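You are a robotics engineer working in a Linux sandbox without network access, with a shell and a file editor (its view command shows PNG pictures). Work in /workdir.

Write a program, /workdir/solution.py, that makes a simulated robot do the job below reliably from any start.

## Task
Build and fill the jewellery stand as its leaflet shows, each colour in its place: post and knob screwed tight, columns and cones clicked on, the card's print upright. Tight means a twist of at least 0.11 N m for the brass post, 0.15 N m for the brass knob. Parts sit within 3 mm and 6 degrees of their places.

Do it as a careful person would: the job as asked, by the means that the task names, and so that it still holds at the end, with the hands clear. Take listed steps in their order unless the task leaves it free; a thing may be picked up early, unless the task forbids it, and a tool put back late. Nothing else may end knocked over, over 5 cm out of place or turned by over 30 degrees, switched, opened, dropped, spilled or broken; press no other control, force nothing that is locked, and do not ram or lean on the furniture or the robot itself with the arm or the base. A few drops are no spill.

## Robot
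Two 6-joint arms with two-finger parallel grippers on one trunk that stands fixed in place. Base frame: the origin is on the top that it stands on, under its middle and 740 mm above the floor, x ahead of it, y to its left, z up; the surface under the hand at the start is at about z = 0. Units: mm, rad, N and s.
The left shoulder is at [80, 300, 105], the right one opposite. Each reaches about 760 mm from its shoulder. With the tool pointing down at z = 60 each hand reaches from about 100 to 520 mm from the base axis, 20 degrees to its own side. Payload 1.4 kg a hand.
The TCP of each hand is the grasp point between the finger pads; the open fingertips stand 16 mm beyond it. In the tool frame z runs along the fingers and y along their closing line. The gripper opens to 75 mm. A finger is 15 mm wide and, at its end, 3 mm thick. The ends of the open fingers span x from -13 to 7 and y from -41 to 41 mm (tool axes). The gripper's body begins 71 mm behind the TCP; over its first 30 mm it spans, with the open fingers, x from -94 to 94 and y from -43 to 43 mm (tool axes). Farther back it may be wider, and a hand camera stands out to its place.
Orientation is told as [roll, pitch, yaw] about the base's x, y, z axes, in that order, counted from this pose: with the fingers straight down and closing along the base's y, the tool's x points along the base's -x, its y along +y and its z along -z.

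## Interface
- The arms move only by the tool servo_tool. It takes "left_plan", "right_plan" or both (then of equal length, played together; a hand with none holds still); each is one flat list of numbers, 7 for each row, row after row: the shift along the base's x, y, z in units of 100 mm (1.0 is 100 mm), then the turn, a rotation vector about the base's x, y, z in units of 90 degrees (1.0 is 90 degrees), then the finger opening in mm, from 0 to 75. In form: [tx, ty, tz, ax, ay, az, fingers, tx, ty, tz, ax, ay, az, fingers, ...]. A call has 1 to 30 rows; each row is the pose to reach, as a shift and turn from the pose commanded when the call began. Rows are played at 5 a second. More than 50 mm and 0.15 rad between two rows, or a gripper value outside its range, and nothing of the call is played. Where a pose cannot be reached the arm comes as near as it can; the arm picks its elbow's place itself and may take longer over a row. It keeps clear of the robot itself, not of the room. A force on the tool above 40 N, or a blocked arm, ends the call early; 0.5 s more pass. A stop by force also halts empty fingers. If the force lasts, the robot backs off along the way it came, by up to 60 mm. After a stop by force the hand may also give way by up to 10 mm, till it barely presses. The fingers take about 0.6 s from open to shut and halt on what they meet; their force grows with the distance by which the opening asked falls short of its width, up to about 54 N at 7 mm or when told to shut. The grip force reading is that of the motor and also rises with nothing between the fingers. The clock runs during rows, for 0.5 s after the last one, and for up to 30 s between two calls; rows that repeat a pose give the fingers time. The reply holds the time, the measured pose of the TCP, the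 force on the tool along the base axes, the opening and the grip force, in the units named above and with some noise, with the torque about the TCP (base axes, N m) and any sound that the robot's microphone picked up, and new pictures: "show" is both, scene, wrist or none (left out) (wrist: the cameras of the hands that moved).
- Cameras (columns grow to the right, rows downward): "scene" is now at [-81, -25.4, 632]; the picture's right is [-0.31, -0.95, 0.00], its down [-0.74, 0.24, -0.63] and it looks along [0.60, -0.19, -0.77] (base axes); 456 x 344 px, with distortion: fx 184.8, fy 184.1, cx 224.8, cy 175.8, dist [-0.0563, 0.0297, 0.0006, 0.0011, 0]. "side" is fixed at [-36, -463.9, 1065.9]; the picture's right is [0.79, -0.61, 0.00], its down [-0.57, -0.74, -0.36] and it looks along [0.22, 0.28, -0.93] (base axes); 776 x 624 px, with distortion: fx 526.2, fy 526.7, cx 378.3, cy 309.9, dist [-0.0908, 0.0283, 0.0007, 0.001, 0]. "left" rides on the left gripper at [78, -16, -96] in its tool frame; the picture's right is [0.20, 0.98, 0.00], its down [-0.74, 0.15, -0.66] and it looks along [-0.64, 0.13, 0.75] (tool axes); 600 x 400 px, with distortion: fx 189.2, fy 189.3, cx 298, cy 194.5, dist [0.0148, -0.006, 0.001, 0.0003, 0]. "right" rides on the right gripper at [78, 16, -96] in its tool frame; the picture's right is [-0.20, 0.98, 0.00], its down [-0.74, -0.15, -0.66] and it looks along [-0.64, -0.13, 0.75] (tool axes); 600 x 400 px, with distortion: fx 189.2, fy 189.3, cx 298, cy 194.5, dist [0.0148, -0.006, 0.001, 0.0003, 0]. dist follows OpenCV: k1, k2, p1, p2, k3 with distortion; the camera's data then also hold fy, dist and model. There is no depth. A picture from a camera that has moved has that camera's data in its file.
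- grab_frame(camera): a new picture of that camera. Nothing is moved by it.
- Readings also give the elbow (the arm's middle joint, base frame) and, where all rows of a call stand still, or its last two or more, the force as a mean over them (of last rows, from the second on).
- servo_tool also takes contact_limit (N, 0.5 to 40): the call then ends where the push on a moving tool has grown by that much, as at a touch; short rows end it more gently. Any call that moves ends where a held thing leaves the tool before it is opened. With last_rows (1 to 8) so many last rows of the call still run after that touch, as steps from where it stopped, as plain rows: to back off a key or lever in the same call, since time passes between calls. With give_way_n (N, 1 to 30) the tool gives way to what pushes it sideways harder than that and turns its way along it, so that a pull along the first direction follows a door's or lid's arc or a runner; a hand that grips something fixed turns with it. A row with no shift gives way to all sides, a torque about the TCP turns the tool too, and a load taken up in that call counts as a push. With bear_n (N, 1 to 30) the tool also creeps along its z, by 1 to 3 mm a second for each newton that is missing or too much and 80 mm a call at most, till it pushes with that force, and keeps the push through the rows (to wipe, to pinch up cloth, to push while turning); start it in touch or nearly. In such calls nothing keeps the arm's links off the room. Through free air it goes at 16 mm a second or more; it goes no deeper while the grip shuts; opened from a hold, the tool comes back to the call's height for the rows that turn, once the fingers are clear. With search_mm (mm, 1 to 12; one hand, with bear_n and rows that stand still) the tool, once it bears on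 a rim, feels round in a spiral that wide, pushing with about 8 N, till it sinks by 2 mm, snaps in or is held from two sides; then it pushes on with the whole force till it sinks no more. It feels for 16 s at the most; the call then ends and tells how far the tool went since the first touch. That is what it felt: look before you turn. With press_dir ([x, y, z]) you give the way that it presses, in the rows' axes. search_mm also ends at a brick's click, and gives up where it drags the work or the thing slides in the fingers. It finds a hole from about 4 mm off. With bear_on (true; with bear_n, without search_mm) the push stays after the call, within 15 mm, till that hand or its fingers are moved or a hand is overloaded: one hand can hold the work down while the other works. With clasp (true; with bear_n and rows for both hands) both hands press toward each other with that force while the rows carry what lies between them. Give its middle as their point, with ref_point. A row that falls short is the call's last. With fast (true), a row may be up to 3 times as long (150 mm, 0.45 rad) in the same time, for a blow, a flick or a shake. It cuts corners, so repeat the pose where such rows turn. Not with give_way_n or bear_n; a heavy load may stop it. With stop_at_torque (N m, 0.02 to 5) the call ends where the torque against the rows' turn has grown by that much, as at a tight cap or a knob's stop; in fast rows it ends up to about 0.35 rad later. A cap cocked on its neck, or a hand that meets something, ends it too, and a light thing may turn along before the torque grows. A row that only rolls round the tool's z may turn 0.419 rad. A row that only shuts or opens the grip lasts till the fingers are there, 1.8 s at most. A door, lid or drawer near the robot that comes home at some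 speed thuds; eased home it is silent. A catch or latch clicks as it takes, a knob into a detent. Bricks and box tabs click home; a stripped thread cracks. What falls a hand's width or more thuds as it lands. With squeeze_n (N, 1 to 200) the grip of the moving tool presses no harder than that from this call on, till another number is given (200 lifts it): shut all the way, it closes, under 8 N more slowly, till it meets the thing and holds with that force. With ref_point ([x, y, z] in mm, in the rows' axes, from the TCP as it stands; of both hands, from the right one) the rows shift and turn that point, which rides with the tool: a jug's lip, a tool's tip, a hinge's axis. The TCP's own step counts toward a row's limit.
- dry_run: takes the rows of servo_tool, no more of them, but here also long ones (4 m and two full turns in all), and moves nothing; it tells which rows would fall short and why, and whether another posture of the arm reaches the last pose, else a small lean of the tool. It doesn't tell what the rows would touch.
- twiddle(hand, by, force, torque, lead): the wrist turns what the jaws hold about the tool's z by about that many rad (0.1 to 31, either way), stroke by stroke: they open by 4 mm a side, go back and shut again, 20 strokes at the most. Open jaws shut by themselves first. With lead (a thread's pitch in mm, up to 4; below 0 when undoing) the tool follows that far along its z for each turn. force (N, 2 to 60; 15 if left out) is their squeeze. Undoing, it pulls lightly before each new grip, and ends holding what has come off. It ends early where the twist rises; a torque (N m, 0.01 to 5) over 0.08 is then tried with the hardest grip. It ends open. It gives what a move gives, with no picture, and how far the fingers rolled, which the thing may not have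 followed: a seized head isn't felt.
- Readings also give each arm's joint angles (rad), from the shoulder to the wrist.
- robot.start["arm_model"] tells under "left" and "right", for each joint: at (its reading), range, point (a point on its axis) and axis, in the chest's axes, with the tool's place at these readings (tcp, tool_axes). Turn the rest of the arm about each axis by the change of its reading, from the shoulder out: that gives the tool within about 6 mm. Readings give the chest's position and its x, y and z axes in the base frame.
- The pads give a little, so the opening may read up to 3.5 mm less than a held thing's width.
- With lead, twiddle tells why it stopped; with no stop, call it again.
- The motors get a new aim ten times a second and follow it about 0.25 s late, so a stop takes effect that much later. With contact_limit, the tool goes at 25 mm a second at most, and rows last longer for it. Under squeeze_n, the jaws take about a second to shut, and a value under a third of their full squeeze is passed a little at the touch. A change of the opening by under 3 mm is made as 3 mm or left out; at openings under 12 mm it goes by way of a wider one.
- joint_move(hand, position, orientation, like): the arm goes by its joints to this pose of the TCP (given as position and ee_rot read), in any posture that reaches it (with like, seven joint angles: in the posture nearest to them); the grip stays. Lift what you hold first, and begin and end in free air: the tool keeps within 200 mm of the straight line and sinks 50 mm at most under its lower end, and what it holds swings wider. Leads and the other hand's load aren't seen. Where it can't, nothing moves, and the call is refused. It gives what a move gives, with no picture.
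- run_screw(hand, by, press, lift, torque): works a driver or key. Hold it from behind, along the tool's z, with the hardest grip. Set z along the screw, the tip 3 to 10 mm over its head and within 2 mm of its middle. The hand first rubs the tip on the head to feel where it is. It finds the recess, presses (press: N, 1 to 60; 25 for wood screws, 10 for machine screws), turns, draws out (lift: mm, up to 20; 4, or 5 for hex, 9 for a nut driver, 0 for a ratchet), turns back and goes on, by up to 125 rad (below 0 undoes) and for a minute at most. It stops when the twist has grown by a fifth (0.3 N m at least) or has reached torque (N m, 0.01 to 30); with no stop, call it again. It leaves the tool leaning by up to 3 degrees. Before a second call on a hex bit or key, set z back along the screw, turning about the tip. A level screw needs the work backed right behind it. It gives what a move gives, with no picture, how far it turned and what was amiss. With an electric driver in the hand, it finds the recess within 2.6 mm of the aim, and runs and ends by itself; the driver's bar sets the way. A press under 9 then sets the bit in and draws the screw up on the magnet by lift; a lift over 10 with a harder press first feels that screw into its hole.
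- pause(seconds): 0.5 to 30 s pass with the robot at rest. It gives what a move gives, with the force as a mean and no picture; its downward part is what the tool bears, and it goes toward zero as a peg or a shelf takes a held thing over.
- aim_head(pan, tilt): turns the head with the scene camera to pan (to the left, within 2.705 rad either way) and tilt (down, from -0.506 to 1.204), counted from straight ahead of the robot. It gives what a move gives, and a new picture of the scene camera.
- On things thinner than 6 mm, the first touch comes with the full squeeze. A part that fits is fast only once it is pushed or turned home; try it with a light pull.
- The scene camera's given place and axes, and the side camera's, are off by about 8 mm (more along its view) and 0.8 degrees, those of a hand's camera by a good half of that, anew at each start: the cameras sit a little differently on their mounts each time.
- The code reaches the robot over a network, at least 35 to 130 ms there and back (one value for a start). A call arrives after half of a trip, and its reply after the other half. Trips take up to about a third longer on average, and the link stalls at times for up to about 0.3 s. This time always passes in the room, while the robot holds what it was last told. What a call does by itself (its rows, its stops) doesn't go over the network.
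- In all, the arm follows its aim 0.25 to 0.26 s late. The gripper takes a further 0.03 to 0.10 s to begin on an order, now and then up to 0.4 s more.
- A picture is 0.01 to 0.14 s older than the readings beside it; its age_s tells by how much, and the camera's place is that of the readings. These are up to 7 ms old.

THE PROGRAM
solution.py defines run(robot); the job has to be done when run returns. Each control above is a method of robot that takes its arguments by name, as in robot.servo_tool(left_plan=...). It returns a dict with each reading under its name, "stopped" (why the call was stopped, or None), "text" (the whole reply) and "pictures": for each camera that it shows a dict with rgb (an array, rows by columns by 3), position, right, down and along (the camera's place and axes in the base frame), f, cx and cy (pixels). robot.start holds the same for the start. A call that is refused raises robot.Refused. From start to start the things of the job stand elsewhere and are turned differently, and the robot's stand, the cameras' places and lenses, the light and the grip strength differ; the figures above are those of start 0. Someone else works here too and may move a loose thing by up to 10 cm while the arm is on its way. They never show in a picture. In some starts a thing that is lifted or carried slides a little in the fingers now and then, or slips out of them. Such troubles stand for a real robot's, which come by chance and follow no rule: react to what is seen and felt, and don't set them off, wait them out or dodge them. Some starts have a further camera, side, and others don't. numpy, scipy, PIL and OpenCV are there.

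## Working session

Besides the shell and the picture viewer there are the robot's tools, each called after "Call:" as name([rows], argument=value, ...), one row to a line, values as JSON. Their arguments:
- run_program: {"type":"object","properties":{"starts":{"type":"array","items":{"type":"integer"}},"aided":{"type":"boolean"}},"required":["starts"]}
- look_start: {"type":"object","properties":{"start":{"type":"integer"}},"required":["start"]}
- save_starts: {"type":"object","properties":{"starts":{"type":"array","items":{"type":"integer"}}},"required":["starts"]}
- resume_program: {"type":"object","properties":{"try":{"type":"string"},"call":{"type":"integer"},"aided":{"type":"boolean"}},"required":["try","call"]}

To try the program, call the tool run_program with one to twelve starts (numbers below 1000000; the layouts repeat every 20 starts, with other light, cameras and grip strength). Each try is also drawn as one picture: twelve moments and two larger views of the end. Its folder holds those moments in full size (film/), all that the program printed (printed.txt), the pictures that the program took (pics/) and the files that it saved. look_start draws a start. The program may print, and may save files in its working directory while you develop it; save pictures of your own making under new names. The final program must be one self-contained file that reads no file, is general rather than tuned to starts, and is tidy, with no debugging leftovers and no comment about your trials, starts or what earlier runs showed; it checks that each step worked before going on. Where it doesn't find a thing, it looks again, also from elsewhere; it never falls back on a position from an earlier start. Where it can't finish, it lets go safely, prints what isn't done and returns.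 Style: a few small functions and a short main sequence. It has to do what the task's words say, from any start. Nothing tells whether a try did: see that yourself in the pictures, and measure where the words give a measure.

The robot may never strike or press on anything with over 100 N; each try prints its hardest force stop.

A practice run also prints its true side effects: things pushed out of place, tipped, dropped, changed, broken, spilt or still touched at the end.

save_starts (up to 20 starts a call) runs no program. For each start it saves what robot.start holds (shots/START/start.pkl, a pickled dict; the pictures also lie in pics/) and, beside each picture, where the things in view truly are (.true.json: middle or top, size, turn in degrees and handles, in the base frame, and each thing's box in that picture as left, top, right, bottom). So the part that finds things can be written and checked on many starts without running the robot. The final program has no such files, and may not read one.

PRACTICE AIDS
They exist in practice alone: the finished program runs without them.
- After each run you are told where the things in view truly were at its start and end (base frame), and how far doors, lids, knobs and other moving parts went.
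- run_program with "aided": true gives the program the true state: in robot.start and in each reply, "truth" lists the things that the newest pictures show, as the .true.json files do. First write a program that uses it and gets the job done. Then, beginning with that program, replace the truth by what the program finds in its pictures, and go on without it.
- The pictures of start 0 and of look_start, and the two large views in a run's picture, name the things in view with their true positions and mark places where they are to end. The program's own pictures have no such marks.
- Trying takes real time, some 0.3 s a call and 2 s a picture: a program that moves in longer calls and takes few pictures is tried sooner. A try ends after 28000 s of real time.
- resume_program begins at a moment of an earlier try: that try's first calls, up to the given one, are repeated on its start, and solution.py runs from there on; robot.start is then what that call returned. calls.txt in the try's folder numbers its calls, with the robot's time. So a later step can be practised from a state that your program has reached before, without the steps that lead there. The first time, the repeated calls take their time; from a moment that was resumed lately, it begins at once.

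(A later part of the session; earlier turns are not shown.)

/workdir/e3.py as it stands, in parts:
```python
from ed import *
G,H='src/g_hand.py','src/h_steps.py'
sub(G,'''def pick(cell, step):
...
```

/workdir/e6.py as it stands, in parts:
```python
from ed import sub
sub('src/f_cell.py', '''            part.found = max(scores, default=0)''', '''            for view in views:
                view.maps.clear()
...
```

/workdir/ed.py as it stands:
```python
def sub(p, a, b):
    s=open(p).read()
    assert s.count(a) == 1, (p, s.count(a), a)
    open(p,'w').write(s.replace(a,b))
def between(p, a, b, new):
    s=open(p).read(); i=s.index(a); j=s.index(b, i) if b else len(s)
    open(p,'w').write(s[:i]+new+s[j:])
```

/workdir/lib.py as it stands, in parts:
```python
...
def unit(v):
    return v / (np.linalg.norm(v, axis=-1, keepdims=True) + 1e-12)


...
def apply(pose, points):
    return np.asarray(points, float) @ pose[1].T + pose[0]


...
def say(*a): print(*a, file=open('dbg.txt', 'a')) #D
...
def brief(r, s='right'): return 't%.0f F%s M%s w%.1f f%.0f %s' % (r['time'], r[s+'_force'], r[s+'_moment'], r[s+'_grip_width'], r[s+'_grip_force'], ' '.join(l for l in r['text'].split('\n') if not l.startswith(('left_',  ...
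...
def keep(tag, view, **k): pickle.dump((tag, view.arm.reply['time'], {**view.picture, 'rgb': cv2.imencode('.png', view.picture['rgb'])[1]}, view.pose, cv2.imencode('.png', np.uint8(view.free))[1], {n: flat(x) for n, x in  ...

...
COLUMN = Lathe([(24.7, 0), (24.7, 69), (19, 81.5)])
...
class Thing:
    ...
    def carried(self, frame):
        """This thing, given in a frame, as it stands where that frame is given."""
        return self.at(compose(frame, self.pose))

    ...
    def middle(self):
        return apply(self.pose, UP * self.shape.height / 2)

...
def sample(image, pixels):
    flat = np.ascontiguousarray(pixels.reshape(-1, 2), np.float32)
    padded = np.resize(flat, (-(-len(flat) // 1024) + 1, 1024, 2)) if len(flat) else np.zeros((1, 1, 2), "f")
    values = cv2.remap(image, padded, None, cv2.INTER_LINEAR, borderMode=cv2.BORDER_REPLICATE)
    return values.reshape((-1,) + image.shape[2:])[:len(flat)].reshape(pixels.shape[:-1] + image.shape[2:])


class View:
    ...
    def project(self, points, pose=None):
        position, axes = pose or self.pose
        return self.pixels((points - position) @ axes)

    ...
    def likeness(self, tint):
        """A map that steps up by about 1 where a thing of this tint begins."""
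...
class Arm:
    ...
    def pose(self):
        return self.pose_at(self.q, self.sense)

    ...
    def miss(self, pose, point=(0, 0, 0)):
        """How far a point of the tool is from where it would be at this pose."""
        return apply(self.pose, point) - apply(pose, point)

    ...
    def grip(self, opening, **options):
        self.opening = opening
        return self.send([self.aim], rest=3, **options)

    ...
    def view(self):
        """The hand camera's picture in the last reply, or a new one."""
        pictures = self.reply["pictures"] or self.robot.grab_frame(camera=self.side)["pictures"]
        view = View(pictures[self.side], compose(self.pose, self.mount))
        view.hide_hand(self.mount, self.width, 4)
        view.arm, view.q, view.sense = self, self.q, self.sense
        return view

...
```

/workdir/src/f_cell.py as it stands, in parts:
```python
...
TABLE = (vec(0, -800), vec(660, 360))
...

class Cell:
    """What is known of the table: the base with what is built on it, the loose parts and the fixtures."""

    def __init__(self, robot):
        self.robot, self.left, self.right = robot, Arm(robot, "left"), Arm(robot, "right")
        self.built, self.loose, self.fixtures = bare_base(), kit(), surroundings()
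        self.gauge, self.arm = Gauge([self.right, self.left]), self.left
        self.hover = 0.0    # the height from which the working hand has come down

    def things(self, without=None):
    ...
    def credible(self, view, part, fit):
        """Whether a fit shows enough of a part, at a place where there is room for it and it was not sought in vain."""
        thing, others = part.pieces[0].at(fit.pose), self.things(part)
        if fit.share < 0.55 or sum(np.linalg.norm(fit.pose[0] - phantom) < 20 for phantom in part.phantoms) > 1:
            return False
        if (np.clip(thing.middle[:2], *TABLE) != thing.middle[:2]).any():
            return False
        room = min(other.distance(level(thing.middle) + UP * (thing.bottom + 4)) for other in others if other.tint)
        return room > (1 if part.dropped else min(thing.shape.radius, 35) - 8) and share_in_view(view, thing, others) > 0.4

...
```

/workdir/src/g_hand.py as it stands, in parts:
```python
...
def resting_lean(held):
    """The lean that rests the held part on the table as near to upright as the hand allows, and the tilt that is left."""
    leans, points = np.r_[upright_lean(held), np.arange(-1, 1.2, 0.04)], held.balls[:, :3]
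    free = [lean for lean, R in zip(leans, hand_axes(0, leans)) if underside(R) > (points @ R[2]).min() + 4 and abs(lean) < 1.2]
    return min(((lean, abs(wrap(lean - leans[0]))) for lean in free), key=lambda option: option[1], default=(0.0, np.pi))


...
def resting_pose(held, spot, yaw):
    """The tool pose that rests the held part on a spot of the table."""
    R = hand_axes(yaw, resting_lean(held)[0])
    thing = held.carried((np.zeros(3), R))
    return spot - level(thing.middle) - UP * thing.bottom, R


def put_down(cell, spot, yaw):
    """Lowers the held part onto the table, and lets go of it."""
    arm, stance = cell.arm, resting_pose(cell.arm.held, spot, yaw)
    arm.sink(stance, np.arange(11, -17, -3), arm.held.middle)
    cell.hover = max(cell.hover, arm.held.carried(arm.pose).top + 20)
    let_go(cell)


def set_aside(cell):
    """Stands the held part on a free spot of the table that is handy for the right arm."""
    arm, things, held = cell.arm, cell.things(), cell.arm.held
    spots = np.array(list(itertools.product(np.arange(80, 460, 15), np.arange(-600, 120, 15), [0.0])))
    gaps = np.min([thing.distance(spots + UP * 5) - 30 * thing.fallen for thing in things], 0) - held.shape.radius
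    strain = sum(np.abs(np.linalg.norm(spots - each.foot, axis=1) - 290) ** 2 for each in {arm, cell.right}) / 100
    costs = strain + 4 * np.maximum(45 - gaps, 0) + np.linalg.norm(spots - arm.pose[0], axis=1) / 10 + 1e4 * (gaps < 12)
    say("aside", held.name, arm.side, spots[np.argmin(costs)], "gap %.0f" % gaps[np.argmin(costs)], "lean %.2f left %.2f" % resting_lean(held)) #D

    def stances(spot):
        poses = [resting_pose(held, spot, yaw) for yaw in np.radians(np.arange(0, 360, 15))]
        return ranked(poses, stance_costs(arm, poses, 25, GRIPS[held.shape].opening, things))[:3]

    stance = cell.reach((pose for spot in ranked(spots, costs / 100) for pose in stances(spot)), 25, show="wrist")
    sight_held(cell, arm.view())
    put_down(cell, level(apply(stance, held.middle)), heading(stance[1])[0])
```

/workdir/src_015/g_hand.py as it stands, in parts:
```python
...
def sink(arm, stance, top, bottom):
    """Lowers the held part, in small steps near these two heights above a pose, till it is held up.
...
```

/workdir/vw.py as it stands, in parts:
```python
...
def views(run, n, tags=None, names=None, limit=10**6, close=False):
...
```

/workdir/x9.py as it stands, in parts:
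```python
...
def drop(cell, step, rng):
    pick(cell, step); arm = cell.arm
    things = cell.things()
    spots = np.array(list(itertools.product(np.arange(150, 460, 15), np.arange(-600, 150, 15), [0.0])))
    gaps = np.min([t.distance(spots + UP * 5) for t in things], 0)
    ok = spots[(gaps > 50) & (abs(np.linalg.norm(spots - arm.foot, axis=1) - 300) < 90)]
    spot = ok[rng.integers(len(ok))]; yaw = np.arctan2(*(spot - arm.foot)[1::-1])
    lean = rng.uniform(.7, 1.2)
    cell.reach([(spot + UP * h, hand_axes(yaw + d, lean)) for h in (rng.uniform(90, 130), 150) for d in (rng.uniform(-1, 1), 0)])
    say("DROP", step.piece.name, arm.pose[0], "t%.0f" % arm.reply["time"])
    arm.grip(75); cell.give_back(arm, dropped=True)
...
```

```bash
cd /workdir && cat > e4.py <<'E'
from ed import *
F,G='src/f_cell.py','src/g_hand.py'
sub(F,'''        if (np.clip(thing.middle[:2], *TABLE) != thing.middle[:2]).any():
            return False
''','''        if (np.clip(thing.middle[:2], *TABLE) != thing.middle[:2]).any() or thing.shape is COLUMN and cap_at_foot(view, thing):
            return False
''')
sub(F,'''class Cell:
''','''def cap_at_foot(view, column):
    """Whether a column is fitted the wrong way round, so that its brass cap shows where its foot is to be."""
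    face = apply(column.pose, list(itertools.product((-8, 0, 8), (-8, 0, 8), [0])))
    facing = unit(column.pose[0] - view.pose[0]) @ column.pose[1][:, 2] > 0.3
    return facing and sample(view.likeness("brass"), view.project(face)).mean() > 0.2


class Cell:
''')
sub(G,'''    """Lowers the held part onto the table, and lets go of it."""
    arm, stance = cell.arm, resting_pose(cell.arm.held, spot, yaw)
    arm.sink(stance, np.arange(11, -17, -3), arm.held.middle)
''','''    """Lowers the held part onto the table, and lets go of it. One that still leans rights itself in a slack grip."""
    arm, stance = cell.arm, resting_pose(cell.arm.held, spot, yaw)
    arm.sink(stance, np.arange(11, -17, -3), arm.held.middle)
    if arm.held.carried(arm.pose).tilt > 0.4:
        arm.grip(0, squeeze_n=2, show="wrist")
        say("  slack", arm.miss(stance, arm.held.middle), brief(arm.reply, arm.side)) #D
        keep("slack", arm.view(), pieces=[arm.held], pose=arm.pose) #D
''')
E
python3 e4.py && ./build.sh && python3 - <<'E'
from vw import *
for run,n,ts in (('034',62,(560,617,676,743,797)),('034',71,(457,584,629)),('033',65,(1291,1390))):
    A=views(run,n,['search','sight'])
    for t in ts:
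        c=[v for v in A if v.tag=='sight' and v.name=='column' and v.t>t][:1]
        th=c[0].k['pieces'][0].carried(c[0].k['pose'])
        out=[]
        for v in [v for v in A if v.tag=='search' and v.t<=t+1][-2:]:
            face = apply(th.pose, list(itertools.product((-8, 0, 8), (-8, 0, 8), [0])))
            out.append((round(unit(th.pose[0]-v.pose[0])@th.pose[1][:,2],2), round(float(sample(v.likeness('brass'),v.project(face)).mean()),2), bool(cap_at_foot(v,th))))
        print(run,n,t,round(th.tilt,2),out)
E
```

```text
034 62 560 3.13 [(0.27, 0.0, False), (0.83, 1.27, True)]
034 62 617 3.12 [(0.84, 1.48, True), (0.84, 1.86, True)]
034 62 676 3.14 [(0.83, 1.54, True), (0.84, 1.89, True)]
034 62 743 1.57 [(-0.48, 0.0, False), (-0.5, 0.0, False)]
034 62 797 3.14 [(0.85, 1.54, True), (0.86, 1.66, True)]
034 71 457 3.11 [(0.98, 1.08, True), (0.76, 1.17, True)]
034 71 584 3.11 [(0.85, 1.53, True), (0.86, 1.94, True)]
034 71 629 0.02 [(-0.91, 0.0, False), (-0.91, 0.0, False)]
033 65 1291 1.46 [(0.56, 0.0, False), (0.07, 0.0, False)]
033 65 1390 1.56 [(0.29, 0.0, False), (-0.06, 0.0, False)]
```

```bash
cd /workdir && sed -e "s/    pick(cell, step); arm = cell.arm/    cell.arm.held or pick(cell, step, cell.find(step.piece.name)); arm = cell.arm/; s/for name in \['knob', 'cone', 'column', .*\]\]:/for name in ['cone', 'cone', 'column']:/" x9.py > x16.py && grep -n "for name\|pick(" x16.py && cat src/z_main.py x16.py > x7.py && ./build.sh x7.py
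```

```text
3:    cell.arm.held or pick(cell, step, cell.find(step.piece.name)); arm = cell.arm
18:        for name in ['cone', 'cone', 'column']:
```

Call:
run_program(starts=[61,72,74,75,78])

```text
start 61: the program ran to its end; ended at 645 s after 303 calls; force stops 0; side effects: none; picture: runs/035_start61/film.png
truly, at the start (base frame, mm): marble base middle [306.0, -234.0, 19.0], turned -99.0 degrees; red bangle middle [435.0, 6.0, 8.0], turned 177.0 degrees; yellow bangle middle [249.0, 8.0, 8.0], turned -176.0 degrees; green bangle middle [351.0, 113.0, 8.0], turned -170.0 degrees; blue bangle middle [251.0, 119.0, 8.0], turned 172.0 degrees; white bangle middle [454.0, 155.0, 8.0], turned -179.0 degrees; purple bangle middle [345.0, 7.0, 8.0], turned -179.0 degrees; gold ring middle [270.0, 233.0, 5.0], turned 166.0 degrees; pink ring middle [491.0, 81.0, 5.0], turned -177.0 degrees; teal ring middle [127.0, 72.0, 5.0], turned -167.0 degrees; trinket dish middle [352.0, -512.0, 8.0], turned -158.0 degrees; price card middle [364.0, -662.0, 31.0], turned -85.0 degrees; bangle column middle [447.0, -445.0, 41.0], turned -105.0 degrees; bangle column middle [473.0, -536.0, 41.0], turned -85.0 degrees; ring cone middle [166.0, -424.0, 22.0], turned -104.0 degrees; ring cone middle [297.0, -431.0, 22.0], turned -101.0 degrees
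truly, at the end (base frame, mm): marble base middle [306.0, -234.0, 19.0], turned -99.0 degrees; red bangle middle [435.0, 6.0, 8.0], turned 177.0 degrees; yellow bangle middle [249.0, 8.0, 8.0], turned -176.0 degrees; green bangle middle [351.0, 113.0, 8.0], turned -170.0 degrees; blue bangle middle [251.0, 119.0, 8.0], turned 172.0 degrees; white bangle middle [454.0, 155.0, 8.0], turned -179.0 degrees; purple bangle middle [345.0, 7.0, 8.0], turned -179.0 degrees; gold ring middle [270.0, 233.0, 5.0], turned 166.0 degrees; pink ring middle [491.0, 81.0, 5.0], turned -177.0 degrees; teal ring middle [127.0, 72.0, 5.0], turned -167.0 degrees; trinket dish middle [352.0, -512.0, 8.0], turned -158.0 degrees; price card middle [364.0, -662.0, 31.0], turned -85.0 degrees; bangle column middle [133.0, -17.0, 41.0], turned -97.0 degrees; bangle column middle [473.0, -536.0, 41.0], turned -85.0 degrees; ring cone middle [166.0, -424.0, 22.0], turned -104.0 degrees; ring cone middle [212.0, -558.0, 22.0], turned 168.0 degrees

start 72: the program ran to its end; ended at 585 s after 256 calls; force stops 0; side effects: none; picture: runs/035_start72/film.png
truly, at the start (base frame, mm): marble base middle [295.0, -244.0, 19.0], turned -98.0 degrees; red bangle middle [520.0, 0.0, 8.0], turned 163.0 degrees; yellow bangle middle [204.0, -6.0, 8.0], turned -161.0 degrees; green bangle middle [351.0, 109.0, 8.0], turned -169.0 degrees; blue bangle middle [141.0, 106.0, 8.0], turned 146.0 degrees; white bangle middle [460.0, 124.0, 8.0], turned 176.0 degrees; purple bangle middle [367.0, -17.0, 8.0], turned -167.0 degrees; gold ring middle [232.0, 141.0, 5.0], turned 148.0 degrees; pink ring middle [305.0, 182.0, 5.0], turned -168.0 degrees; teal ring middle [252.0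, 188.0, 5.0], turned -171.0 degrees; trinket dish middle [385.0, -560.0, 8.0], turned -171.0 degrees; price card middle [209.0, -637.0, 31.0], turned -130.0 degrees; bangle column middle [444.0, -465.0, 41.0], turned -88.0 degrees; bangle column middle [488.0, -550.0, 41.0], turned -87.0 degrees; ring cone middle [223.0, -442.0, 22.0], turned -68.0 degrees; ring cone middle [289.0, -437.0, 22.0], turned -80.0 degrees
truly, at the end (base frame, mm): marble base middle [295.0, -244.0, 19.0], turned -98.0 degrees; red bangle middle [520.0, 0.0, 8.0], turned 163.0 degrees; yellow bangle middle [204.0, -6.0, 8.0], turned -161.0 degrees; green bangle middle [351.0, 109.0, 8.0], turned -169.0 degrees; blue bangle middle [141.0, 106.0, 8.0], turned 146.0 degrees; white bangle middle [460.0, 124.0, 8.0], turned 176.0 degrees; purple bangle middle [367.0, -17.0, 8.0], turned -167.0 degrees; gold ring middle [232.0, 141.0, 5.0], turned 148.0 degrees; pink ring middle [305.0, 182.0, 5.0], turned -168.0 degrees; teal ring middle [252.0, 188.0, 5.0], turned -171.0 degrees; trinket dish middle [385.0, -560.0, 8.0], turned -171.0 degrees; price card middle [209.0, -637.0, 31.0], turned -130.0 degrees; bangle column middle [445.0, -466.0, 41.0], turned -88.0 degrees; bangle column middle [113.0, -46.0, 41.0], turned 88.0 degrees; ring cone middle [223.0, -442.0, 22.0], turned -68.0 degrees; ring cone middle [289.0, -437.0, 22.0], turned -80.0 degrees

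start 74: the program ran to its end; ended at 537 s after 220 calls; force stops 0; side effects: none; picture: runs/035_start74/film.png
truly, at the start (base frame, mm): marble base middle [302.0, -236.0, 19.0], turned -88.0 degrees; red bangle middle [464.0, -4.0, 8.0], turned 179.0 degrees; yellow bangle middle [191.0, -17.0, 8.0], turned -159.0 degrees; green bangle middle [352.0, 95.0, 8.0], turned -170.0 degrees; blue bangle middle [132.0, 103.0, 8.0], turned 163.0 degrees; white bangle middle [467.0, 138.0, 8.0], turned 156.0 degrees; purple bangle middle [341.0, -23.0, 8.0], turned 167.0 degrees; gold ring middle [206.0, 130.0, 5.0], turned -160.0 degrees; pink ring middle [326.0, 192.0, 5.0], turned 158.0 degrees; teal ring middle [255.0, 194.0, 5.0], turned 165.0 degrees; trinket dish middle [376.0, -543.0, 8.0], turned 173.0 degrees; price card middle [211.0, -629.0, 31.0], turned -110.0 degrees; bangle column middle [448.0, -422.0, 41.0], turned -66.0 degrees; bangle column middle [476.0, -561.0, 41.0], turned -80.0 degrees; ring cone middle [135.0, -336.0, 22.0], turned -105.0 degrees; ring cone middle [199.0, -425.0, 22.0], turned -99.0 degrees
truly, at the end (base frame, mm): marble base middle [302.0, -236.0, 19.0], turned -88.0 degrees; red bangle middle [464.0, -4.0, 8.0], turned 179.0 degrees; yellow bangle middle [191.0, -17.0, 8.0], turned -159.0 degrees; green bangle middle [352.0, 95.0, 8.0], turned -170.0 degrees; blue bangle middle [132.0, 103.0, 8.0], turned 163.0 degrees; white bangle middle [467.0, 138.0, 8.0], turned 156.0 degrees; purple bangle middle [341.0, -23.0, 8.0], turned 167.0 degrees; gold ring middle [206.0, 130.0, 5.0], turned -160.0 degrees; pink ring middle [326.0, 192.0, 5.0], turned 158.0 degrees; teal ring middle [255.0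, 194.0, 5.0], turned 165.0 degrees; trinket dish middle [376.0, -543.0, 8.0], turned 173.0 degrees; price card middle [219.0, -626.0, 31.0], turned -107.0 degrees; bangle column middle [298.0, -464.0, 41.0], turned -150.0 degrees; bangle column middle [474.0, -622.0, 41.0], turned -83.0 degrees; ring cone middle [135.0, -336.0, 22.0], turned -105.0 degrees; ring cone middle [191.0, -523.0, 22.0], turned -129.0 degrees

start 75: the program ran to its end; ended at 435 s after 195 calls; force stops 0; side effects: none; picture: runs/035_start75/film.png
truly, at the start (base frame, mm): marble base middle [292.0, -240.0, 19.0], turned -81.0 degrees; red bangle middle [444.0, -18.0, 8.0], turned 175.0 degrees; yellow bangle middle [174.0, -16.0, 8.0], turned 173.0 degrees; green bangle middle [351.0, 112.0, 8.0], turned 175.0 degrees; blue bangle middle [118.0, 91.0, 8.0], turned -157.0 degrees; white bangle middle [539.0, 95.0, 8.0], turned 173.0 degrees; purple bangle middle [291.0, -3.0, 8.0], turned 169.0 degrees; gold ring middle [304.0, 195.0, 5.0], turned 172.0 degrees; pink ring middle [498.0, 170.0, 5.0], turned 146.0 degrees; teal ring middle [253.0, 238.0, 5.0], turned 160.0 degrees; trinket dish middle [316.0, -514.0, 8.0], turned -174.0 degrees; price card middle [229.0, -635.0, 31.0], turned -92.0 degrees; bangle column middle [430.0, -447.0, 41.0], turned -88.0 degrees; bangle column middle [420.0, -585.0, 41.0], turned -113.0 degrees; ring cone middle [139.0, -343.0, 22.0], turned -101.0 degrees; ring cone middle [306.0, -440.0, 22.0], turned -64.0 degrees
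truly, at the end (base frame, mm): marble base middle [292.0, -240.0, 19.0], turned -81.0 degrees; red bangle middle [444.0, -18.0, 8.0], turned 175.0 degrees; yellow bangle middle [174.0, -16.0, 8.0], turned 173.0 degrees; green bangle middle [351.0, 112.0, 8.0], turned 175.0 degrees; blue bangle middle [118.0, 91.0, 8.0], turned -157.0 degrees; white bangle middle [539.0, 95.0, 8.0], turned 173.0 degrees; purple bangle middle [291.0, -3.0, 8.0], turned 169.0 degrees; gold ring middle [304.0, 195.0, 5.0], turned 172.0 degrees; pink ring middle [498.0, 170.0, 5.0], turned 146.0 degrees; teal ring middle [253.0, 238.0, 5.0], turned 160.0 degrees; trinket dish middle [316.0, -514.0, 8.0], turned -174.0 degrees; price card middle [229.0, -635.0, 31.0], turned -92.0 degrees; bangle column middle [121.0, -585.0, 41.0], turned 130.0 degrees; bangle column middle [420.0, -585.0, 41.0], turned -113.0 degrees; ring cone middle [139.0, -343.0, 22.0], turned -101.0 degrees; ring cone middle [306.0, -440.0, 22.0], turned -64.0 degrees

start 78: the program ran to its end; ended at 421 s after 253 calls; force stops 0; side effects: none; picture: runs/035_start78/film.png
truly, at the start (base frame, mm): marble base middle [324.0, -242.0, 19.0], turned -81.0 degrees; red bangle middle [453.0, -12.0, 8.0], turned 177.0 degrees; yellow bangle middle [135.0, 0.0, 8.0], turned 151.0 degrees; green bangle middle [336.0, 126.0, 8.0], turned -176.0 degrees; blue bangle middle [158.0, 127.0, 8.0], turned -172.0 degrees; white bangle middle [504.0, 111.0, 8.0], turned -147.0 degrees; purple bangle middle [256.0, 16.0, 8.0], turned 163.0 degrees; gold ring middle [353.0, 234.0, 5.0], turned 171.0 degrees; pink ring middle [406.0, 153.0, 5.0], turned -165.0 degrees; teal ring middle [188.0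, 226.0, 5.0], turned -167.0 degrees; trinket dish middle [248.0, -549.0, 8.0], turned -178.0 degrees; price card middle [400.0, -656.0, 31.0], turned -81.0 degrees; bangle column middle [491.0, -465.0, 41.0], turned -94.0 degrees; bangle column middle [456.0, -537.0, 41.0], turned -83.0 degrees; ring cone middle [178.0, -329.0, 22.0], turned -86.0 degrees; ring cone middle [216.0, -440.0, 22.0], turned -110.0 degrees
truly, at the end (base frame, mm): marble base middle [324.0, -242.0, 19.0], turned -81.0 degrees; red bangle middle [453.0, -12.0, 8.0], turned 177.0 degrees; yellow bangle middle [135.0, 0.0, 8.0], turned 151.0 degrees; green bangle middle [336.0, 126.0, 8.0], turned -176.0 degrees; blue bangle middle [158.0, 127.0, 8.0], turned -172.0 degrees; white bangle middle [504.0, 111.0, 8.0], turned -147.0 degrees; purple bangle middle [256.0, 16.0, 8.0], turned 163.0 degrees; gold ring middle [353.0, 234.0, 5.0], turned 171.0 degrees; pink ring middle [406.0, 153.0, 5.0], turned -165.0 degrees; teal ring middle [188.0, 226.0, 5.0], turned -167.0 degrees; trinket dish middle [247.0, -549.0, 8.0], turned -178.0 degrees; price card middle [400.0, -656.0, 31.0], turned -81.0 degrees; bangle column middle [491.0, -465.0, 41.0], turned -94.0 degrees; bangle column middle [76.0, -583.0, 41.0], turned -129.0 degrees; ring cone middle [300.0, -463.0, 22.0], turned -91.0 degrees; ring cone middle [383.0, -459.0, 22.0], turned -94.0 degrees
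```

```bash
cd /workdir && for s in 61 72 74 75 78; do echo == $s; grep -n "TROUBLE\|DROP\|END\|^pick\|^aside\|^room\|slack\|GOT\|FAILED\|CRASH\|Error" runs/035_start$s/dbg.txt | cut -c1-150 | head -40; done; grep -B9 "slack" runs/035_start61/dbg.txt | head -24
```

```text
== 61
81:pick cone right [ 290.9 -433.4   -0.2] tilt 0.00 cost 0.0 t95
91:DROP cone [ 149.9 -585.3  112.8] t109
97:pick cone right [ 170.9 -596.7   14.5] tilt 1.83 cost 15.2 t129
119:aside cone right [ 170. -570.    0.] gap 85 lean -0.64 left 0.41
127:  slack [-0.1 -1.9  4.4] t180 F[1.0, -0.7, 5.9] M[-0.33, 0.55, 0.22] w27.5 f6 
133:pick cone right [ 163.2 -580.7    0.6] tilt 0.01 cost 0.0 t200
142:GOT cone t222 cpu 93
143:aside cone right [ 170. -570.    0.] gap 84 lean 0.19 left 0.00
153:pick cone right [ 170.3 -574.9    3.4] tilt 0.00 cost 0.0 t238
163:DROP cone [ 431.2 -299.6  107. ] t252
170:pick cone right [ 444.7 -305.4   13.2] tilt 1.84 cost 15.5 t283
193:aside cone right [ 215. -555.    0.] gap 48 lean -0.64 left 0.62
201:  slack [-1.5 -0.2  4.1] t344 F[-1.4, 0.6, 4.5] M[0.0, 0.13, 0.05] w27.7 f6 
208:pick cone right [ 202.6 -567.9    0.4] tilt 0.01 cost 0.0 t383
217:GOT cone t411 cpu 169
218:aside cone right [ 200. -555.    0.] gap 55 lean 0.18 left 0.00
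228:pick column right [ 440.7 -448.5    0. ] tilt 0.02 cost 0.1 t427
238:DROP column [162.  -74.8 104.4] t446
245:pick column right [167.2 -57.1  27.8] tilt 1.58 cost 11.0 t510
254:aside column right [125. -15.   0.] gap 56 lean -0.92 left 0.14
265:pick column right [120.6 -59.1   4.3] tilt 0.01 cost 0.0 t585
274:GOT column t626 cpu 315
275:aside column right [125. -15.   0.] gap 56 lean 0.18 left 0.00
284:END t645 cpu 315
== 72
81:pick cone right [ 443.3 -360.     0.2] tilt 0.00 cost 0.0 t95
91:DROP cone [ 433.  -238.8   89.4] t111
97:pick cone right [ 456.3 -251.8    0.8] tilt 0.00 cost 0.6 t131
106:GOT cone t160 cpu 74
107:aside cone right [110. -15.   0.] gap 49 lean 0.30 left 0.00
115:pick cone right [114.1  -9.7   7.7] tilt 0.00 cost 0.0 t175
125:DROP cone [ 342.1 -481.5  122.7] t192
132:pick cone right [ 380.5 -468.9   17.6] tilt 1.93 cost 42.7 t221
155:aside cone right [ 170. -555.    0.] gap 49 lean -0.64 left 1.41
162:  slack [-2.1  0.2  6.8] t271 F[-0.2, -1.6, 4.9] M[-0.22, 0.46, 0.07] w27.9 f6 
168:pick cone right [ 163.4 -569.4   18.5] tilt 1.94 cost 18.5 t292
191:aside cone right [ 155. -570.    0.] gap 49 lean -0.68 left 0.60
198:  slack [-2.3 -0.6  9.2] t335 F[-2.5, -1.4, 9.0] M[-0.61, 0.62, -0.23] w27.6 f6 
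204:pick cone right [ 140.3 -583.5    1.2] tilt 0.01 cost 0.0 t357
213:GOT cone t379 cpu 141
214:aside cone right [ 125. -585.    0.] gap 61 lean 0.20 left 0.00
222:pick column right [ 479.4 -560.2    2.5] tilt 0.01 cost 1.8 t394
232:DROP column [ 431.6 -269.7  105.7] t411
239:pick column right [ 477.9 -325.2   26.5] tilt 1.58 cost 2.0 t458
248:aside column right [110. -45.   0.] gap 46 lean -0.87 left 0.00
259:pick column right [115.  -35.6   4.6] tilt 0.01 cost 0.0 t525
268:GOT column t567 cpu 254
269:aside column right [110. -45.   0.] gap 46 lean 0.18 left 0.00
277:END t585 cpu 255
== 74
81:pick cone right [ 206.2 -428.9    0.4] tilt 0.01 cost 0.0 t97
91:DROP cone [ 208.3 -447.1  122.9] t110
97:pick cone right [ 225.7 -460.2    0.4] tilt 0.00 cost 0.0 t131
106:GOT cone t160 cpu 82
107:aside cone right [ 215. -525.    0.] gap 47 lean 0.20 left 0.00
117:pick cone right [ 216.4 -526.7    2.4] tilt 0.00 cost 0.0 t177
127:DROP cone [ 209.4 -521.3  122.4] t192
133:pick cone right [ 211.2 -546.     4.5] tilt 0.01 cost 0.0 t212
142:GOT cone t239 cpu 108
143:aside cone right [ 215. -525.    0.] gap 47 lean 0.20 left 0.00
153:pick column right [ 483.4 -564.8    1.7] tilt 0.01 cost 1.8 t255
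156:TROUBLE Trouble('the column is not where it was') t257
161:pick column right [ 455.5 -422.9    0. ] tilt 0.01 cost 0.0 t264
171:DROP column [ 278.7 -551.5   96.4] t285
178:pick column right [ 294.2 -546.4   24.2] tilt 1.52 cost 114.0 t337
179:room 25.35381346113073 cone
180:pick cone right [ 287.1 -492.4    0.7] tilt 0.01 cost 9.4 t337
189:aside cone right [ 110. -585.    0.] gap 50 lean 0.20 left 0.00
200:pick column right [ 289.8 -550.5   24.9] tilt 1.56 cost 5.7 t405
209:aside column right [ 290. -480.    0.] gap 55 lean -0.92 left 0.05
221:pick column right [ 320.3 -469.8    2.2] tilt 0.01 cost 0.0 t476
230:GOT column t518 cpu 283
231:aside column right [ 305. -465.    0.] gap 53 lean 0.20 left 0.00
241:END t537 cpu 283
== 75
81:pick cone right [ 471.5 -376.8    0.4] tilt 0.00 cost 1.0 t93
91:DROP cone [ 163.1 -583.    91.2] t109
100:pick cone right [ 149.5 -612.     0.9] tilt 0.00 cost 0.0 t142
109:GOT cone t164 cpu 82
110:aside cone right [ 140. -585.    0.] gap 66 lean 0.20 left 0.00
119:pick cone right [ 141.8 -588.     4.4] tilt 0.00 cost 0.0 t178
129:DROP cone [ 223.4 -507.1  119.4] t190
135:pick cone right [ 236.3 -526.8    0.7] tilt 0.01 cost 0.0 t206
144:GOT cone t235 cpu 106
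145:aside cone right [ 230. -525.    0.] gap 45 lean 0.20 left 0.00
155:pick column right [ 490.7 -521.1    0.7] tilt 0.01 cost 1.3 t251
165:DROP column [ 160.5 -564.5  118.8] t269
172:pick column right [ 155.8 -577.5   26.4] tilt 1.56 cost 1.5 t309
182:aside column right [ 140. -570.    0.] gap 57 lean -0.92 left 0.06
194:pick column right [ 138.4 -573.4    3.1] tilt 0.01 cost 0.0 t377
203:GOT column t418 cpu 197
204:aside column right [ 125. -585.    0.] gap 68 lean 0.19 left 0.00
213:END t435 cpu 197
== 78
81:pick cone right [ 184.5 -330.5    0.3] tilt 0.01 cost 0.3 t93
91:DROP cone [ 314.2 -451.2  111.8] t107
98:pick cone right [ 338.4 -450.5    0.1] tilt 0.01 cost 0.0 t137
107:GOT cone t168 cpu 82
108:aside cone right [ 305. -465.    0.] gap 53 lean 0.19 left 0.00
118:pick cone right [ 307.1 -467.     2. ] tilt 0.00 cost 0.0 t183
128:DROP cone [ 310.7 -449.4   87.3] t199
134:pick cone right [ 320.9 -469.2    1.9] tilt 0.01 cost 0.0 t218
143:GOT cone t247 cpu 106
144:aside cone right [ 305. -465.    0.] gap 53 lean 0.19 left 0.00
154:pick column right [ 465.7 -540.5    1.7] tilt 0.01 cost 1.7 t263
164:DROP column [ 340.1 -526.8   85.6] t281
170:pick column right [ 391.6 -585.9   28.4] tilt 1.57 cost 3.5 t306
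179:aside column right [  95. -600.    0.] gap 47 lean -0.85 left 0.00
190:pick column right [  78.6 -575.9    7.6] tilt 0.02 cost 0.0 t372
199:GOT column t407 cpu 172
200:aside column right [  80. -585.    0.] gap 47 lean 0.18 left 0.00
208:END t421 cpu 172
  held [47] [48] [ -0.3  -0.1   0.5   7.5 -10.2  12.6]  [46] [ -0.8  -0.1   1.1   6.5 -16.1  10.5] w 26.8
aside cone right [ 170. -570.    0.] gap 85 lean -0.64 left 0.41
  reach 0 lack 0 [ 161.2 -578.6   14.6] yaw -2.36 lean -0.64 top 151
  held [47] [47] [ -0.3   0.1   0.4   6.9 -10.5  12.9]  [47] [ -0.8   0.1   0.9   6.  -15.5  11.1] w 26.8
    sink 11.0 12.0 [0.4, -0.3, 1.9]
    sink 8.0 9.1 [-0.2, -0.9, 0.7]
    sink 5.0 6.7 [0.0, 0.8, 2.1]
    sink 2.0 4.2 [-1.2, -0.2, 3.1]
    sink -1.0 4.3 [0.6, 1.0, 4.9]
  slack [-0.1 -1.9  4.4] t180 F[1.0, -0.7, 5.9] M[-0.33, 0.55, 0.22] w27.5 f6 
--
  held [44] [44] [  1.   -0.2  -0.9   0.7 -28.7   1.4]  [41] [  1.6  -0.1  -1.6   0.6 -32.8   1.5] w 26.9
aside cone right [ 215. -555.    0.] gap 48 lean -0.64 left 0.62
  reach 0 lack 0 [ 208.1 -562.1   13.8] yaw -2.36 lean -0.64 top 141
  held [45] [45] [  0.9  -0.2  -1.    0.5 -27.8   1. ]  [44] [  1.3  -0.1  -1.4   0.5 -30.6   1.2] w 26.8
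    sink 11.0 11.4 [0.6, 0.3, 1.8]
    sink 8.0 8.7 [-1.1, -0.3, 2.1]
    sink 5.0 6.1 [0.2, -0.2, 2.1]
    sink 2.0 4.3 [-1.3, -0.7, 3.3]
    sink -1.0 4.1 [-0.9, -0.3, 4.9]
  slack [-1.5 -0.2  4.1] t344 F[-1.4, 0.6, 4.5] M[0.0, 0.13, 0.05] w27.7 f6 
```

```bash
cd /workdir && cat > e5.py <<'E'
from ed import *
G='src/g_hand.py'
between(G,'''    """Lowers the held part onto the table, and lets go of it. One''','''    cell.hover = max(cell.hover''','''    """Lowers the held part onto the table, and lets go of it."""
    arm, stance = cell.arm, resting_pose(cell.arm.held, spot, yaw)
    arm.sink(stance, np.arange(11, -17, -3), arm.held.middle)
''')
sub(G,'''    """Stands the held part on a free spot of the table that is handy for the right arm."""
''','''    """Stands the held part on a free spot of the table that is handy for the right arm.

    If this grip cannot turn it far enough up, it is laid crosswise, where the hand can take it either way round.
    """
''')
sub(G,'''        poses = [resting_pose(held, spot, yaw) for yaw in np.radians(np.arange(0, 360, 15))]
''','''        turns = np.radians((90, 270) if resting_lean(held)[1] > 0.7 else np.arange(0, 360, 15))
        poses = [resting_pose(held, spot, yaw) for yaw in np.arctan2(*(spot - arm.foot)[1::-1]) + turns]
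''')
E
python3 e5.py; sed -e "s/lean = rng.uniform(.7, 1.2)/lean = -1.15/; s/for h in (rng.uniform(90, 130), 150) for d in (rng.uniform(-1, 1), 0)/for h in (62, 75, 90) for d in (0, 0.3, -0.3)/; s/\['cone', 'cone', 'column'\]/['cone', 'cone', 'knob']/; s/axis=1) - 300) < 90/axis=1) - 200) < 50/" x16.py > x17.py; cat src/z_main.py x17.py > x7.py && ./build.sh x7.py; sed -n 1,14p x17.py
```

```text
import os, traceback
def drop(cell, step, rng):
    cell.arm.held or pick(cell, step, cell.find(step.piece.name)); arm = cell.arm
    things = cell.things()
    spots = np.array(list(itertools.product(np.arange(150, 460, 15), np.arange(-600, 150, 15), [0.0])))
    gaps = np.min([t.distance(spots + UP * 5) for t in things], 0)
    ok = spots[(gaps > 50) & (abs(np.linalg.norm(spots - arm.foot, axis=1) - 200) < 50)]
    spot = ok[rng.integers(len(ok))]; yaw = np.arctan2(*(spot - arm.foot)[1::-1])
    lean = -1.15
    cell.reach([(spot + UP * h, hand_axes(yaw + d, lean)) for h in (62, 75, 90) for d in (0, 0.3, -0.3)])
    say("DROP", step.piece.name, arm.pose[0], "t%.0f" % arm.reply["time"])
    arm.grip(75); cell.give_back(arm, dropped=True)
def run(robot):
    cell = Cell(robot); rng = np.random.default_rng(int(sum(robot.start["right_position"]) ** 2))
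```

```bash
cd /workdir && sed -i "s/lean = -1.15/lean = -1.0/; s/for h in (62, 75, 90)/for h in (64, 80)/; s/(gaps > 50)/(gaps > 40)/; s/- 200) < 50/- 170) < 60/; s/np.arange(150, 460, 15)/np.arange(60, 460, 15)/" x17.py; cat src/z_main.py x17.py > x7.py && ./build.sh x7.py
```

```text
(no output)
```

Call:
run_program(starts=[61,77,79,80])

```text
start 61: the program ran to its end; ended at 310 s after 330 calls; force stops 0; side effects: none; picture: runs/036_start61/film.png
truly, at the start (base frame, mm): marble base middle [306.0, -234.0, 19.0], turned -99.0 degrees; red bangle middle [435.0, 6.0, 8.0], turned 177.0 degrees; yellow bangle middle [249.0, 8.0, 8.0], turned -176.0 degrees; green bangle middle [351.0, 113.0, 8.0], turned -170.0 degrees; blue bangle middle [251.0, 119.0, 8.0], turned 172.0 degrees; white bangle middle [454.0, 155.0, 8.0], turned -179.0 degrees; purple bangle middle [345.0, 7.0, 8.0], turned -179.0 degrees; gold ring middle [270.0, 233.0, 5.0], turned 166.0 degrees; pink ring middle [491.0, 81.0, 5.0], turned -177.0 degrees; teal ring middle [127.0, 72.0, 5.0], turned -167.0 degrees; trinket dish middle [352.0, -512.0, 8.0], turned -158.0 degrees; price card middle [364.0, -662.0, 31.0], turned -85.0 degrees; bangle column middle [447.0, -445.0, 41.0], turned -105.0 degrees; bangle column middle [473.0, -536.0, 41.0], turned -85.0 degrees; ring cone middle [166.0, -424.0, 22.0], turned -104.0 degrees; ring cone middle [297.0, -431.0, 22.0], turned -101.0 degrees
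truly, at the end (base frame, mm): marble base middle [306.0, -234.0, 19.0], turned -99.0 degrees; red bangle middle [435.0, 6.0, 8.0], turned 177.0 degrees; yellow bangle middle [249.0, 8.0, 8.0], turned -176.0 degrees; green bangle middle [351.0, 113.0, 8.0], turned -170.0 degrees; blue bangle middle [251.0, 119.0, 8.0], turned 172.0 degrees; white bangle middle [454.0, 155.0, 8.0], turned -179.0 degrees; purple bangle middle [345.0, 7.0, 8.0], turned -179.0 degrees; gold ring middle [270.0, 233.0, 5.0], turned 166.0 degrees; pink ring middle [491.0, 81.0, 5.0], turned -177.0 degrees; teal ring middle [127.0, 72.0, 5.0], turned -167.0 degrees; trinket dish middle [352.0, -512.0, 8.0], turned -158.0 degrees; price card middle [364.0, -662.0, 31.0], turned -85.0 degrees; bangle column middle [447.0, -445.0, 41.0], turned -105.0 degrees; bangle column middle [473.0, -536.0, 41.0], turned -85.0 degrees; ring cone middle [165.0, -33.0, 22.0], turned 11.0 degrees; ring cone middle [297.0, -431.0, 22.0], turned -101.0 degrees

start 77: the program ran to its end; ended at 284 s after 289 calls; force stops 0; side effects: none; picture: runs/036_start77/film.png
truly, at the start (base frame, mm): marble base middle [264.0, -248.0, 19.0], turned -95.0 degrees; red bangle middle [447.0, -59.0, 8.0], turned 165.0 degrees; yellow bangle middle [169.0, -6.0, 8.0], turned -156.0 degrees; green bangle middle [339.0, 123.0, 8.0], turned 173.0 degrees; blue bangle middle [225.0, 116.0, 8.0], turned -174.0 degrees; white bangle middle [494.0, 123.0, 8.0], turned 171.0 degrees; purple bangle middle [341.0, -19.0, 8.0], turned 158.0 degrees; gold ring middle [290.0, 233.0, 5.0], turned -164.0 degrees; pink ring middle [409.0, 217.0, 5.0], turned 179.0 degrees; teal ring middle [155.0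, 114.0, 5.0], turned -147.0 degrees; trinket dish middle [305.0, -525.0, 8.0], turned -156.0 degrees; price card middle [236.0, -662.0, 31.0], turned -69.0 degrees; bangle column middle [456.0, -391.0, 41.0], turned -121.0 degrees; bangle column middle [422.0, -518.0, 41.0], turned -69.0 degrees; ring cone middle [254.0, -442.0, 22.0], turned -97.0 degrees; ring cone middle [329.0, -438.0, 22.0], turned -90.0 degrees
truly, at the end (base frame, mm): marble base middle [264.0, -248.0, 19.0], turned -95.0 degrees; red bangle middle [447.0, -59.0, 8.0], turned 165.0 degrees; yellow bangle middle [169.0, -6.0, 8.0], turned -156.0 degrees; green bangle middle [339.0, 123.0, 8.0], turned 173.0 degrees; blue bangle middle [225.0, 116.0, 8.0], turned -174.0 degrees; white bangle middle [494.0, 123.0, 8.0], turned 171.0 degrees; purple bangle middle [341.0, -19.0, 8.0], turned 158.0 degrees; gold ring middle [290.0, 233.0, 5.0], turned -164.0 degrees; pink ring middle [409.0, 217.0, 5.0], turned 179.0 degrees; teal ring middle [155.0, 114.0, 5.0], turned -147.0 degrees; trinket dish middle [305.0, -525.0, 8.0], turned -156.0 degrees; price card middle [236.0, -662.0, 31.0], turned -69.0 degrees; bangle column middle [456.0, -391.0, 41.0], turned -121.0 degrees; bangle column middle [422.0, -518.0, 41.0], turned -69.0 degrees; ring cone middle [254.0, -442.0, 22.0], turned -97.0 degrees; ring cone middle [209.0, -556.0, 22.0], turned -62.0 degrees

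start 79: the program ran to its end; ended at 330 s after 314 calls; force stops 0; side effects: none; picture: runs/036_start79/film.png
truly, at the start (base frame, mm): marble base middle [286.0, -233.0, 19.0], turned -108.0 degrees; red bangle middle [449.0, 5.0, 8.0], turned -177.0 degrees; yellow bangle middle [207.0, 8.0, 8.0], turned -162.0 degrees; green bangle middle [355.0, 92.0, 8.0], turned 168.0 degrees; blue bangle middle [200.0, 117.0, 8.0], turned 173.0 degrees; white bangle middle [499.0, 98.0, 8.0], turned 178.0 degrees; purple bangle middle [341.0, -6.0, 8.0], turned -172.0 degrees; gold ring middle [429.0, 158.0, 5.0], turned 170.0 degrees; pink ring middle [369.0, 233.0, 5.0], turned -176.0 degrees; teal ring middle [220.0, 199.0, 5.0], turned 148.0 degrees; trinket dish middle [384.0, -519.0, 8.0], turned 177.0 degrees; price card middle [300.0, -659.0, 31.0], turned -82.0 degrees; bangle column middle [457.0, -410.0, 41.0], turned -95.0 degrees; bangle column middle [484.0, -530.0, 41.0], turned -72.0 degrees; ring cone middle [277.0, -481.0, 22.0], turned -96.0 degrees; ring cone middle [326.0, -435.0, 22.0], turned -95.0 degrees
truly, at the end (base frame, mm): marble base middle [286.0, -233.0, 19.0], turned -108.0 degrees; red bangle middle [449.0, 5.0, 8.0], turned -177.0 degrees; yellow bangle middle [207.0, 8.0, 8.0], turned -162.0 degrees; green bangle middle [355.0, 92.0, 8.0], turned 168.0 degrees; blue bangle middle [200.0, 117.0, 8.0], turned 173.0 degrees; white bangle middle [499.0, 98.0, 8.0], turned 178.0 degrees; purple bangle middle [341.0, -6.0, 8.0], turned -172.0 degrees; gold ring middle [429.0, 158.0, 5.0], turned 170.0 degrees; pink ring middle [369.0, 233.0, 5.0], turned -176.0 degrees; teal ring middle [220.0, 199.0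, 5.0], turned 148.0 degrees; trinket dish middle [384.0, -519.0, 8.0], turned 177.0 degrees; price card middle [300.0, -659.0, 31.0], turned -82.0 degrees; bangle column middle [457.0, -410.0, 41.0], turned -95.0 degrees; bangle column middle [484.0, -530.0, 41.0], turned -72.0 degrees; ring cone middle [277.0, -481.0, 22.0], turned -96.0 degrees; ring cone middle [326.0, -435.0, 22.0], turned -95.0 degrees

start 80: the program ran to its end; ended at 290 s after 292 calls; force stops 0; side effects: none; picture: runs/036_start80/film.png
truly, at the start (base frame, mm): marble base middle [284.0, -228.0, 19.0], turned -83.0 degrees; red bangle middle [440.0, -31.0, 8.0], turned -179.0 degrees; yellow bangle middle [246.0, -14.0, 8.0], turned 174.0 degrees; green bangle middle [348.0, 115.0, 8.0], turned -167.0 degrees; blue bangle middle [155.0, 117.0, 8.0], turned 171.0 degrees; white bangle middle [536.0, 25.0, 8.0], turned 177.0 degrees; purple bangle middle [351.0, 21.0, 8.0], turned 177.0 degrees; gold ring middle [272.0, 124.0, 5.0], turned 162.0 degrees; pink ring middle [446.0, 106.0, 5.0], turned 150.0 degrees; teal ring middle [152.0, 208.0, 5.0], turned -168.0 degrees; trinket dish middle [305.0, -525.0, 8.0], turned -170.0 degrees; price card middle [164.0, -647.0, 31.0], turned -117.0 degrees; bangle column middle [446.0, -439.0, 41.0], turned -54.0 degrees; bangle column middle [391.0, -604.0, 41.0], turned -88.0 degrees; ring cone middle [155.0, -427.0, 22.0], turned -103.0 degrees; ring cone middle [311.0, -429.0, 22.0], turned -114.0 degrees
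truly, at the end (base frame, mm): marble base middle [284.0, -228.0, 19.0], turned -83.0 degrees; red bangle middle [440.0, -31.0, 8.0], turned -179.0 degrees; yellow bangle middle [246.0, -14.0, 8.0], turned 174.0 degrees; green bangle middle [348.0, 115.0, 8.0], turned -167.0 degrees; blue bangle middle [155.0, 117.0, 8.0], turned 171.0 degrees; white bangle middle [536.0, 25.0, 8.0], turned 177.0 degrees; purple bangle middle [351.0, 21.0, 8.0], turned 177.0 degrees; gold ring middle [272.0, 124.0, 5.0], turned 162.0 degrees; pink ring middle [446.0, 106.0, 5.0], turned 150.0 degrees; teal ring middle [152.0, 208.0, 5.0], turned -168.0 degrees; trinket dish middle [305.0, -525.0, 8.0], turned -170.0 degrees; price card middle [164.0, -647.0, 31.0], turned -117.0 degrees; bangle column middle [446.0, -439.0, 41.0], turned -54.0 degrees; bangle column middle [391.0, -604.0, 41.0], turned -88.0 degrees; ring cone middle [311.0, -429.0, 22.0], turned -114.0 degrees; ring cone middle [150.0, -29.0, 22.0], turned -57.0 degrees
```

```bash
cd /workdir && for s in 61 77 79 80; do echo == $s; grep -n "TROUBLE\|DROP\|END\|^pick\|^aside\|^room\|slack\|GOT\|FAILED\|CRASH\|Error" runs/036_start$s/dbg.txt | cut -c1-150 | head -14; done
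```

```text
== 61
81:pick cone right [ 157.7 -425.9   -0.1] tilt 0.01 cost 0.1 t95
90:TROUBLE Trouble('the arm finds no way') t106
93:aside cone right [155. -30.   0.] gap 51 lean 0.18 left 0.00
102:pick cone right [158.2 -26.4   4. ] tilt 0.00 cost 0.0 t129
111:TROUBLE Trouble('the arm finds no way') t142
112:FAILED cone the arm finds no way
113:aside cone right [155. -30.   0.] gap 53 lean 0.20 left 0.00
123:pick cone right [158.6 -27.7   4.6] tilt 0.00 cost 0.0 t167
132:TROUBLE Trouble('the arm finds no way') t180
135:aside cone right [170. -45.   0.] gap 47 lean 0.20 left 0.00
144:pick cone right [174.  -40.8   3.8] tilt 0.00 cost 0.0 t202
153:TROUBLE Trouble('the arm finds no way') t214
154:FAILED cone the arm finds no way
155:aside cone right [155. -30.   0.] gap 51 lean 0.19 left 0.00
== 77
81:pick cone right [ 323.8 -438.7   -0.3] tilt 0.00 cost 0.1 t93
90:TROUBLE Trouble('the arm finds no way') t104
93:aside cone right [ 200. -555.    0.] gap 53 lean 0.19 left 0.00
103:pick cone right [ 202.5 -556.7    1.7] tilt 0.00 cost 0.0 t129
112:TROUBLE Trouble('the arm finds no way') t140
113:FAILED cone the arm finds no way
114:aside cone right [ 200. -555.    0.] gap 51 lean 0.19 left 0.00
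125:pick cone right [ 201.1 -558.3    1.8] tilt 0.00 cost 0.0 t161
133:TROUBLE Trouble('the fingers have not got the cone') t172
137:pick cone right [ 201.1 -557.9    1.5] tilt 0.01 cost 0.0 t182
146:TROUBLE Trouble('the arm finds no way') t192
147:FAILED cone the arm finds no way
148:aside cone right [ 200. -555.    0.] gap 51 lean 0.19 left 0.00
159:pick knob right [ 101.2 -463.9   -1.9] tilt 0.00 cost 0.0 t214
== 79
81:pick cone right [ 467.5 -310.9   -0.3] tilt 0.00 cost 0.0 t98
90:TROUBLE Trouble('the arm finds no way') t111
93:aside cone right [110. -15.   0.] gap 52 lean 0.18 left 0.00
103:pick cone right [112.7 -15.1   2.8] tilt 0.00 cost 0.0 t137
112:TROUBLE Trouble('the arm finds no way') t149
113:FAILED cone the arm finds no way
114:aside cone right [110. -15.   0.] gap 50 lean 0.17 left 0.00
125:pick cone right [113.2 -13.2   2.5] tilt 0.00 cost 0.0 t178
134:TROUBLE Trouble('the arm finds no way') t192
137:aside cone right [110. -15.   0.] gap 51 lean 0.18 left 0.00
147:pick cone right [112.6 -13.4   2.5] tilt 0.00 cost 0.0 t218
156:TROUBLE Trouble('the arm finds no way') t230
157:FAILED cone the arm finds no way
158:aside cone right [110. -15.   0.] gap 50 lean 0.18 left 0.00
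== 80
81:pick cone right [ 444.2 -324.3    0.3] tilt 0.00 cost 0.0 t94
90:TROUBLE Trouble('the arm finds no way') t104
93:aside cone right [155. -30.   0.] gap 55 lean 0.21 left 0.00
102:pick cone right [157.7 -29.3   3.9] tilt 0.00 cost 0.0 t124
111:TROUBLE Trouble('the arm finds no way') t136
112:FAILED cone the arm finds no way
113:aside cone right [155. -30.   0.] gap 52 lean 0.20 left 0.00
123:pick cone right [157.9 -28.9   3.9] tilt 0.00 cost 0.0 t160
132:TROUBLE Trouble('the arm finds no way') t170
135:aside cone right [155. -30.   0.] gap 53 lean 0.20 left 0.00
144:pick cone right [158.1 -29.    3.8] tilt 0.00 cost 0.0 t191
153:TROUBLE Trouble('the arm finds no way') t204
154:FAILED cone the arm finds no way
155:aside cone right [155. -30.   0.] gap 52 lean 0.20 left 0.00
```

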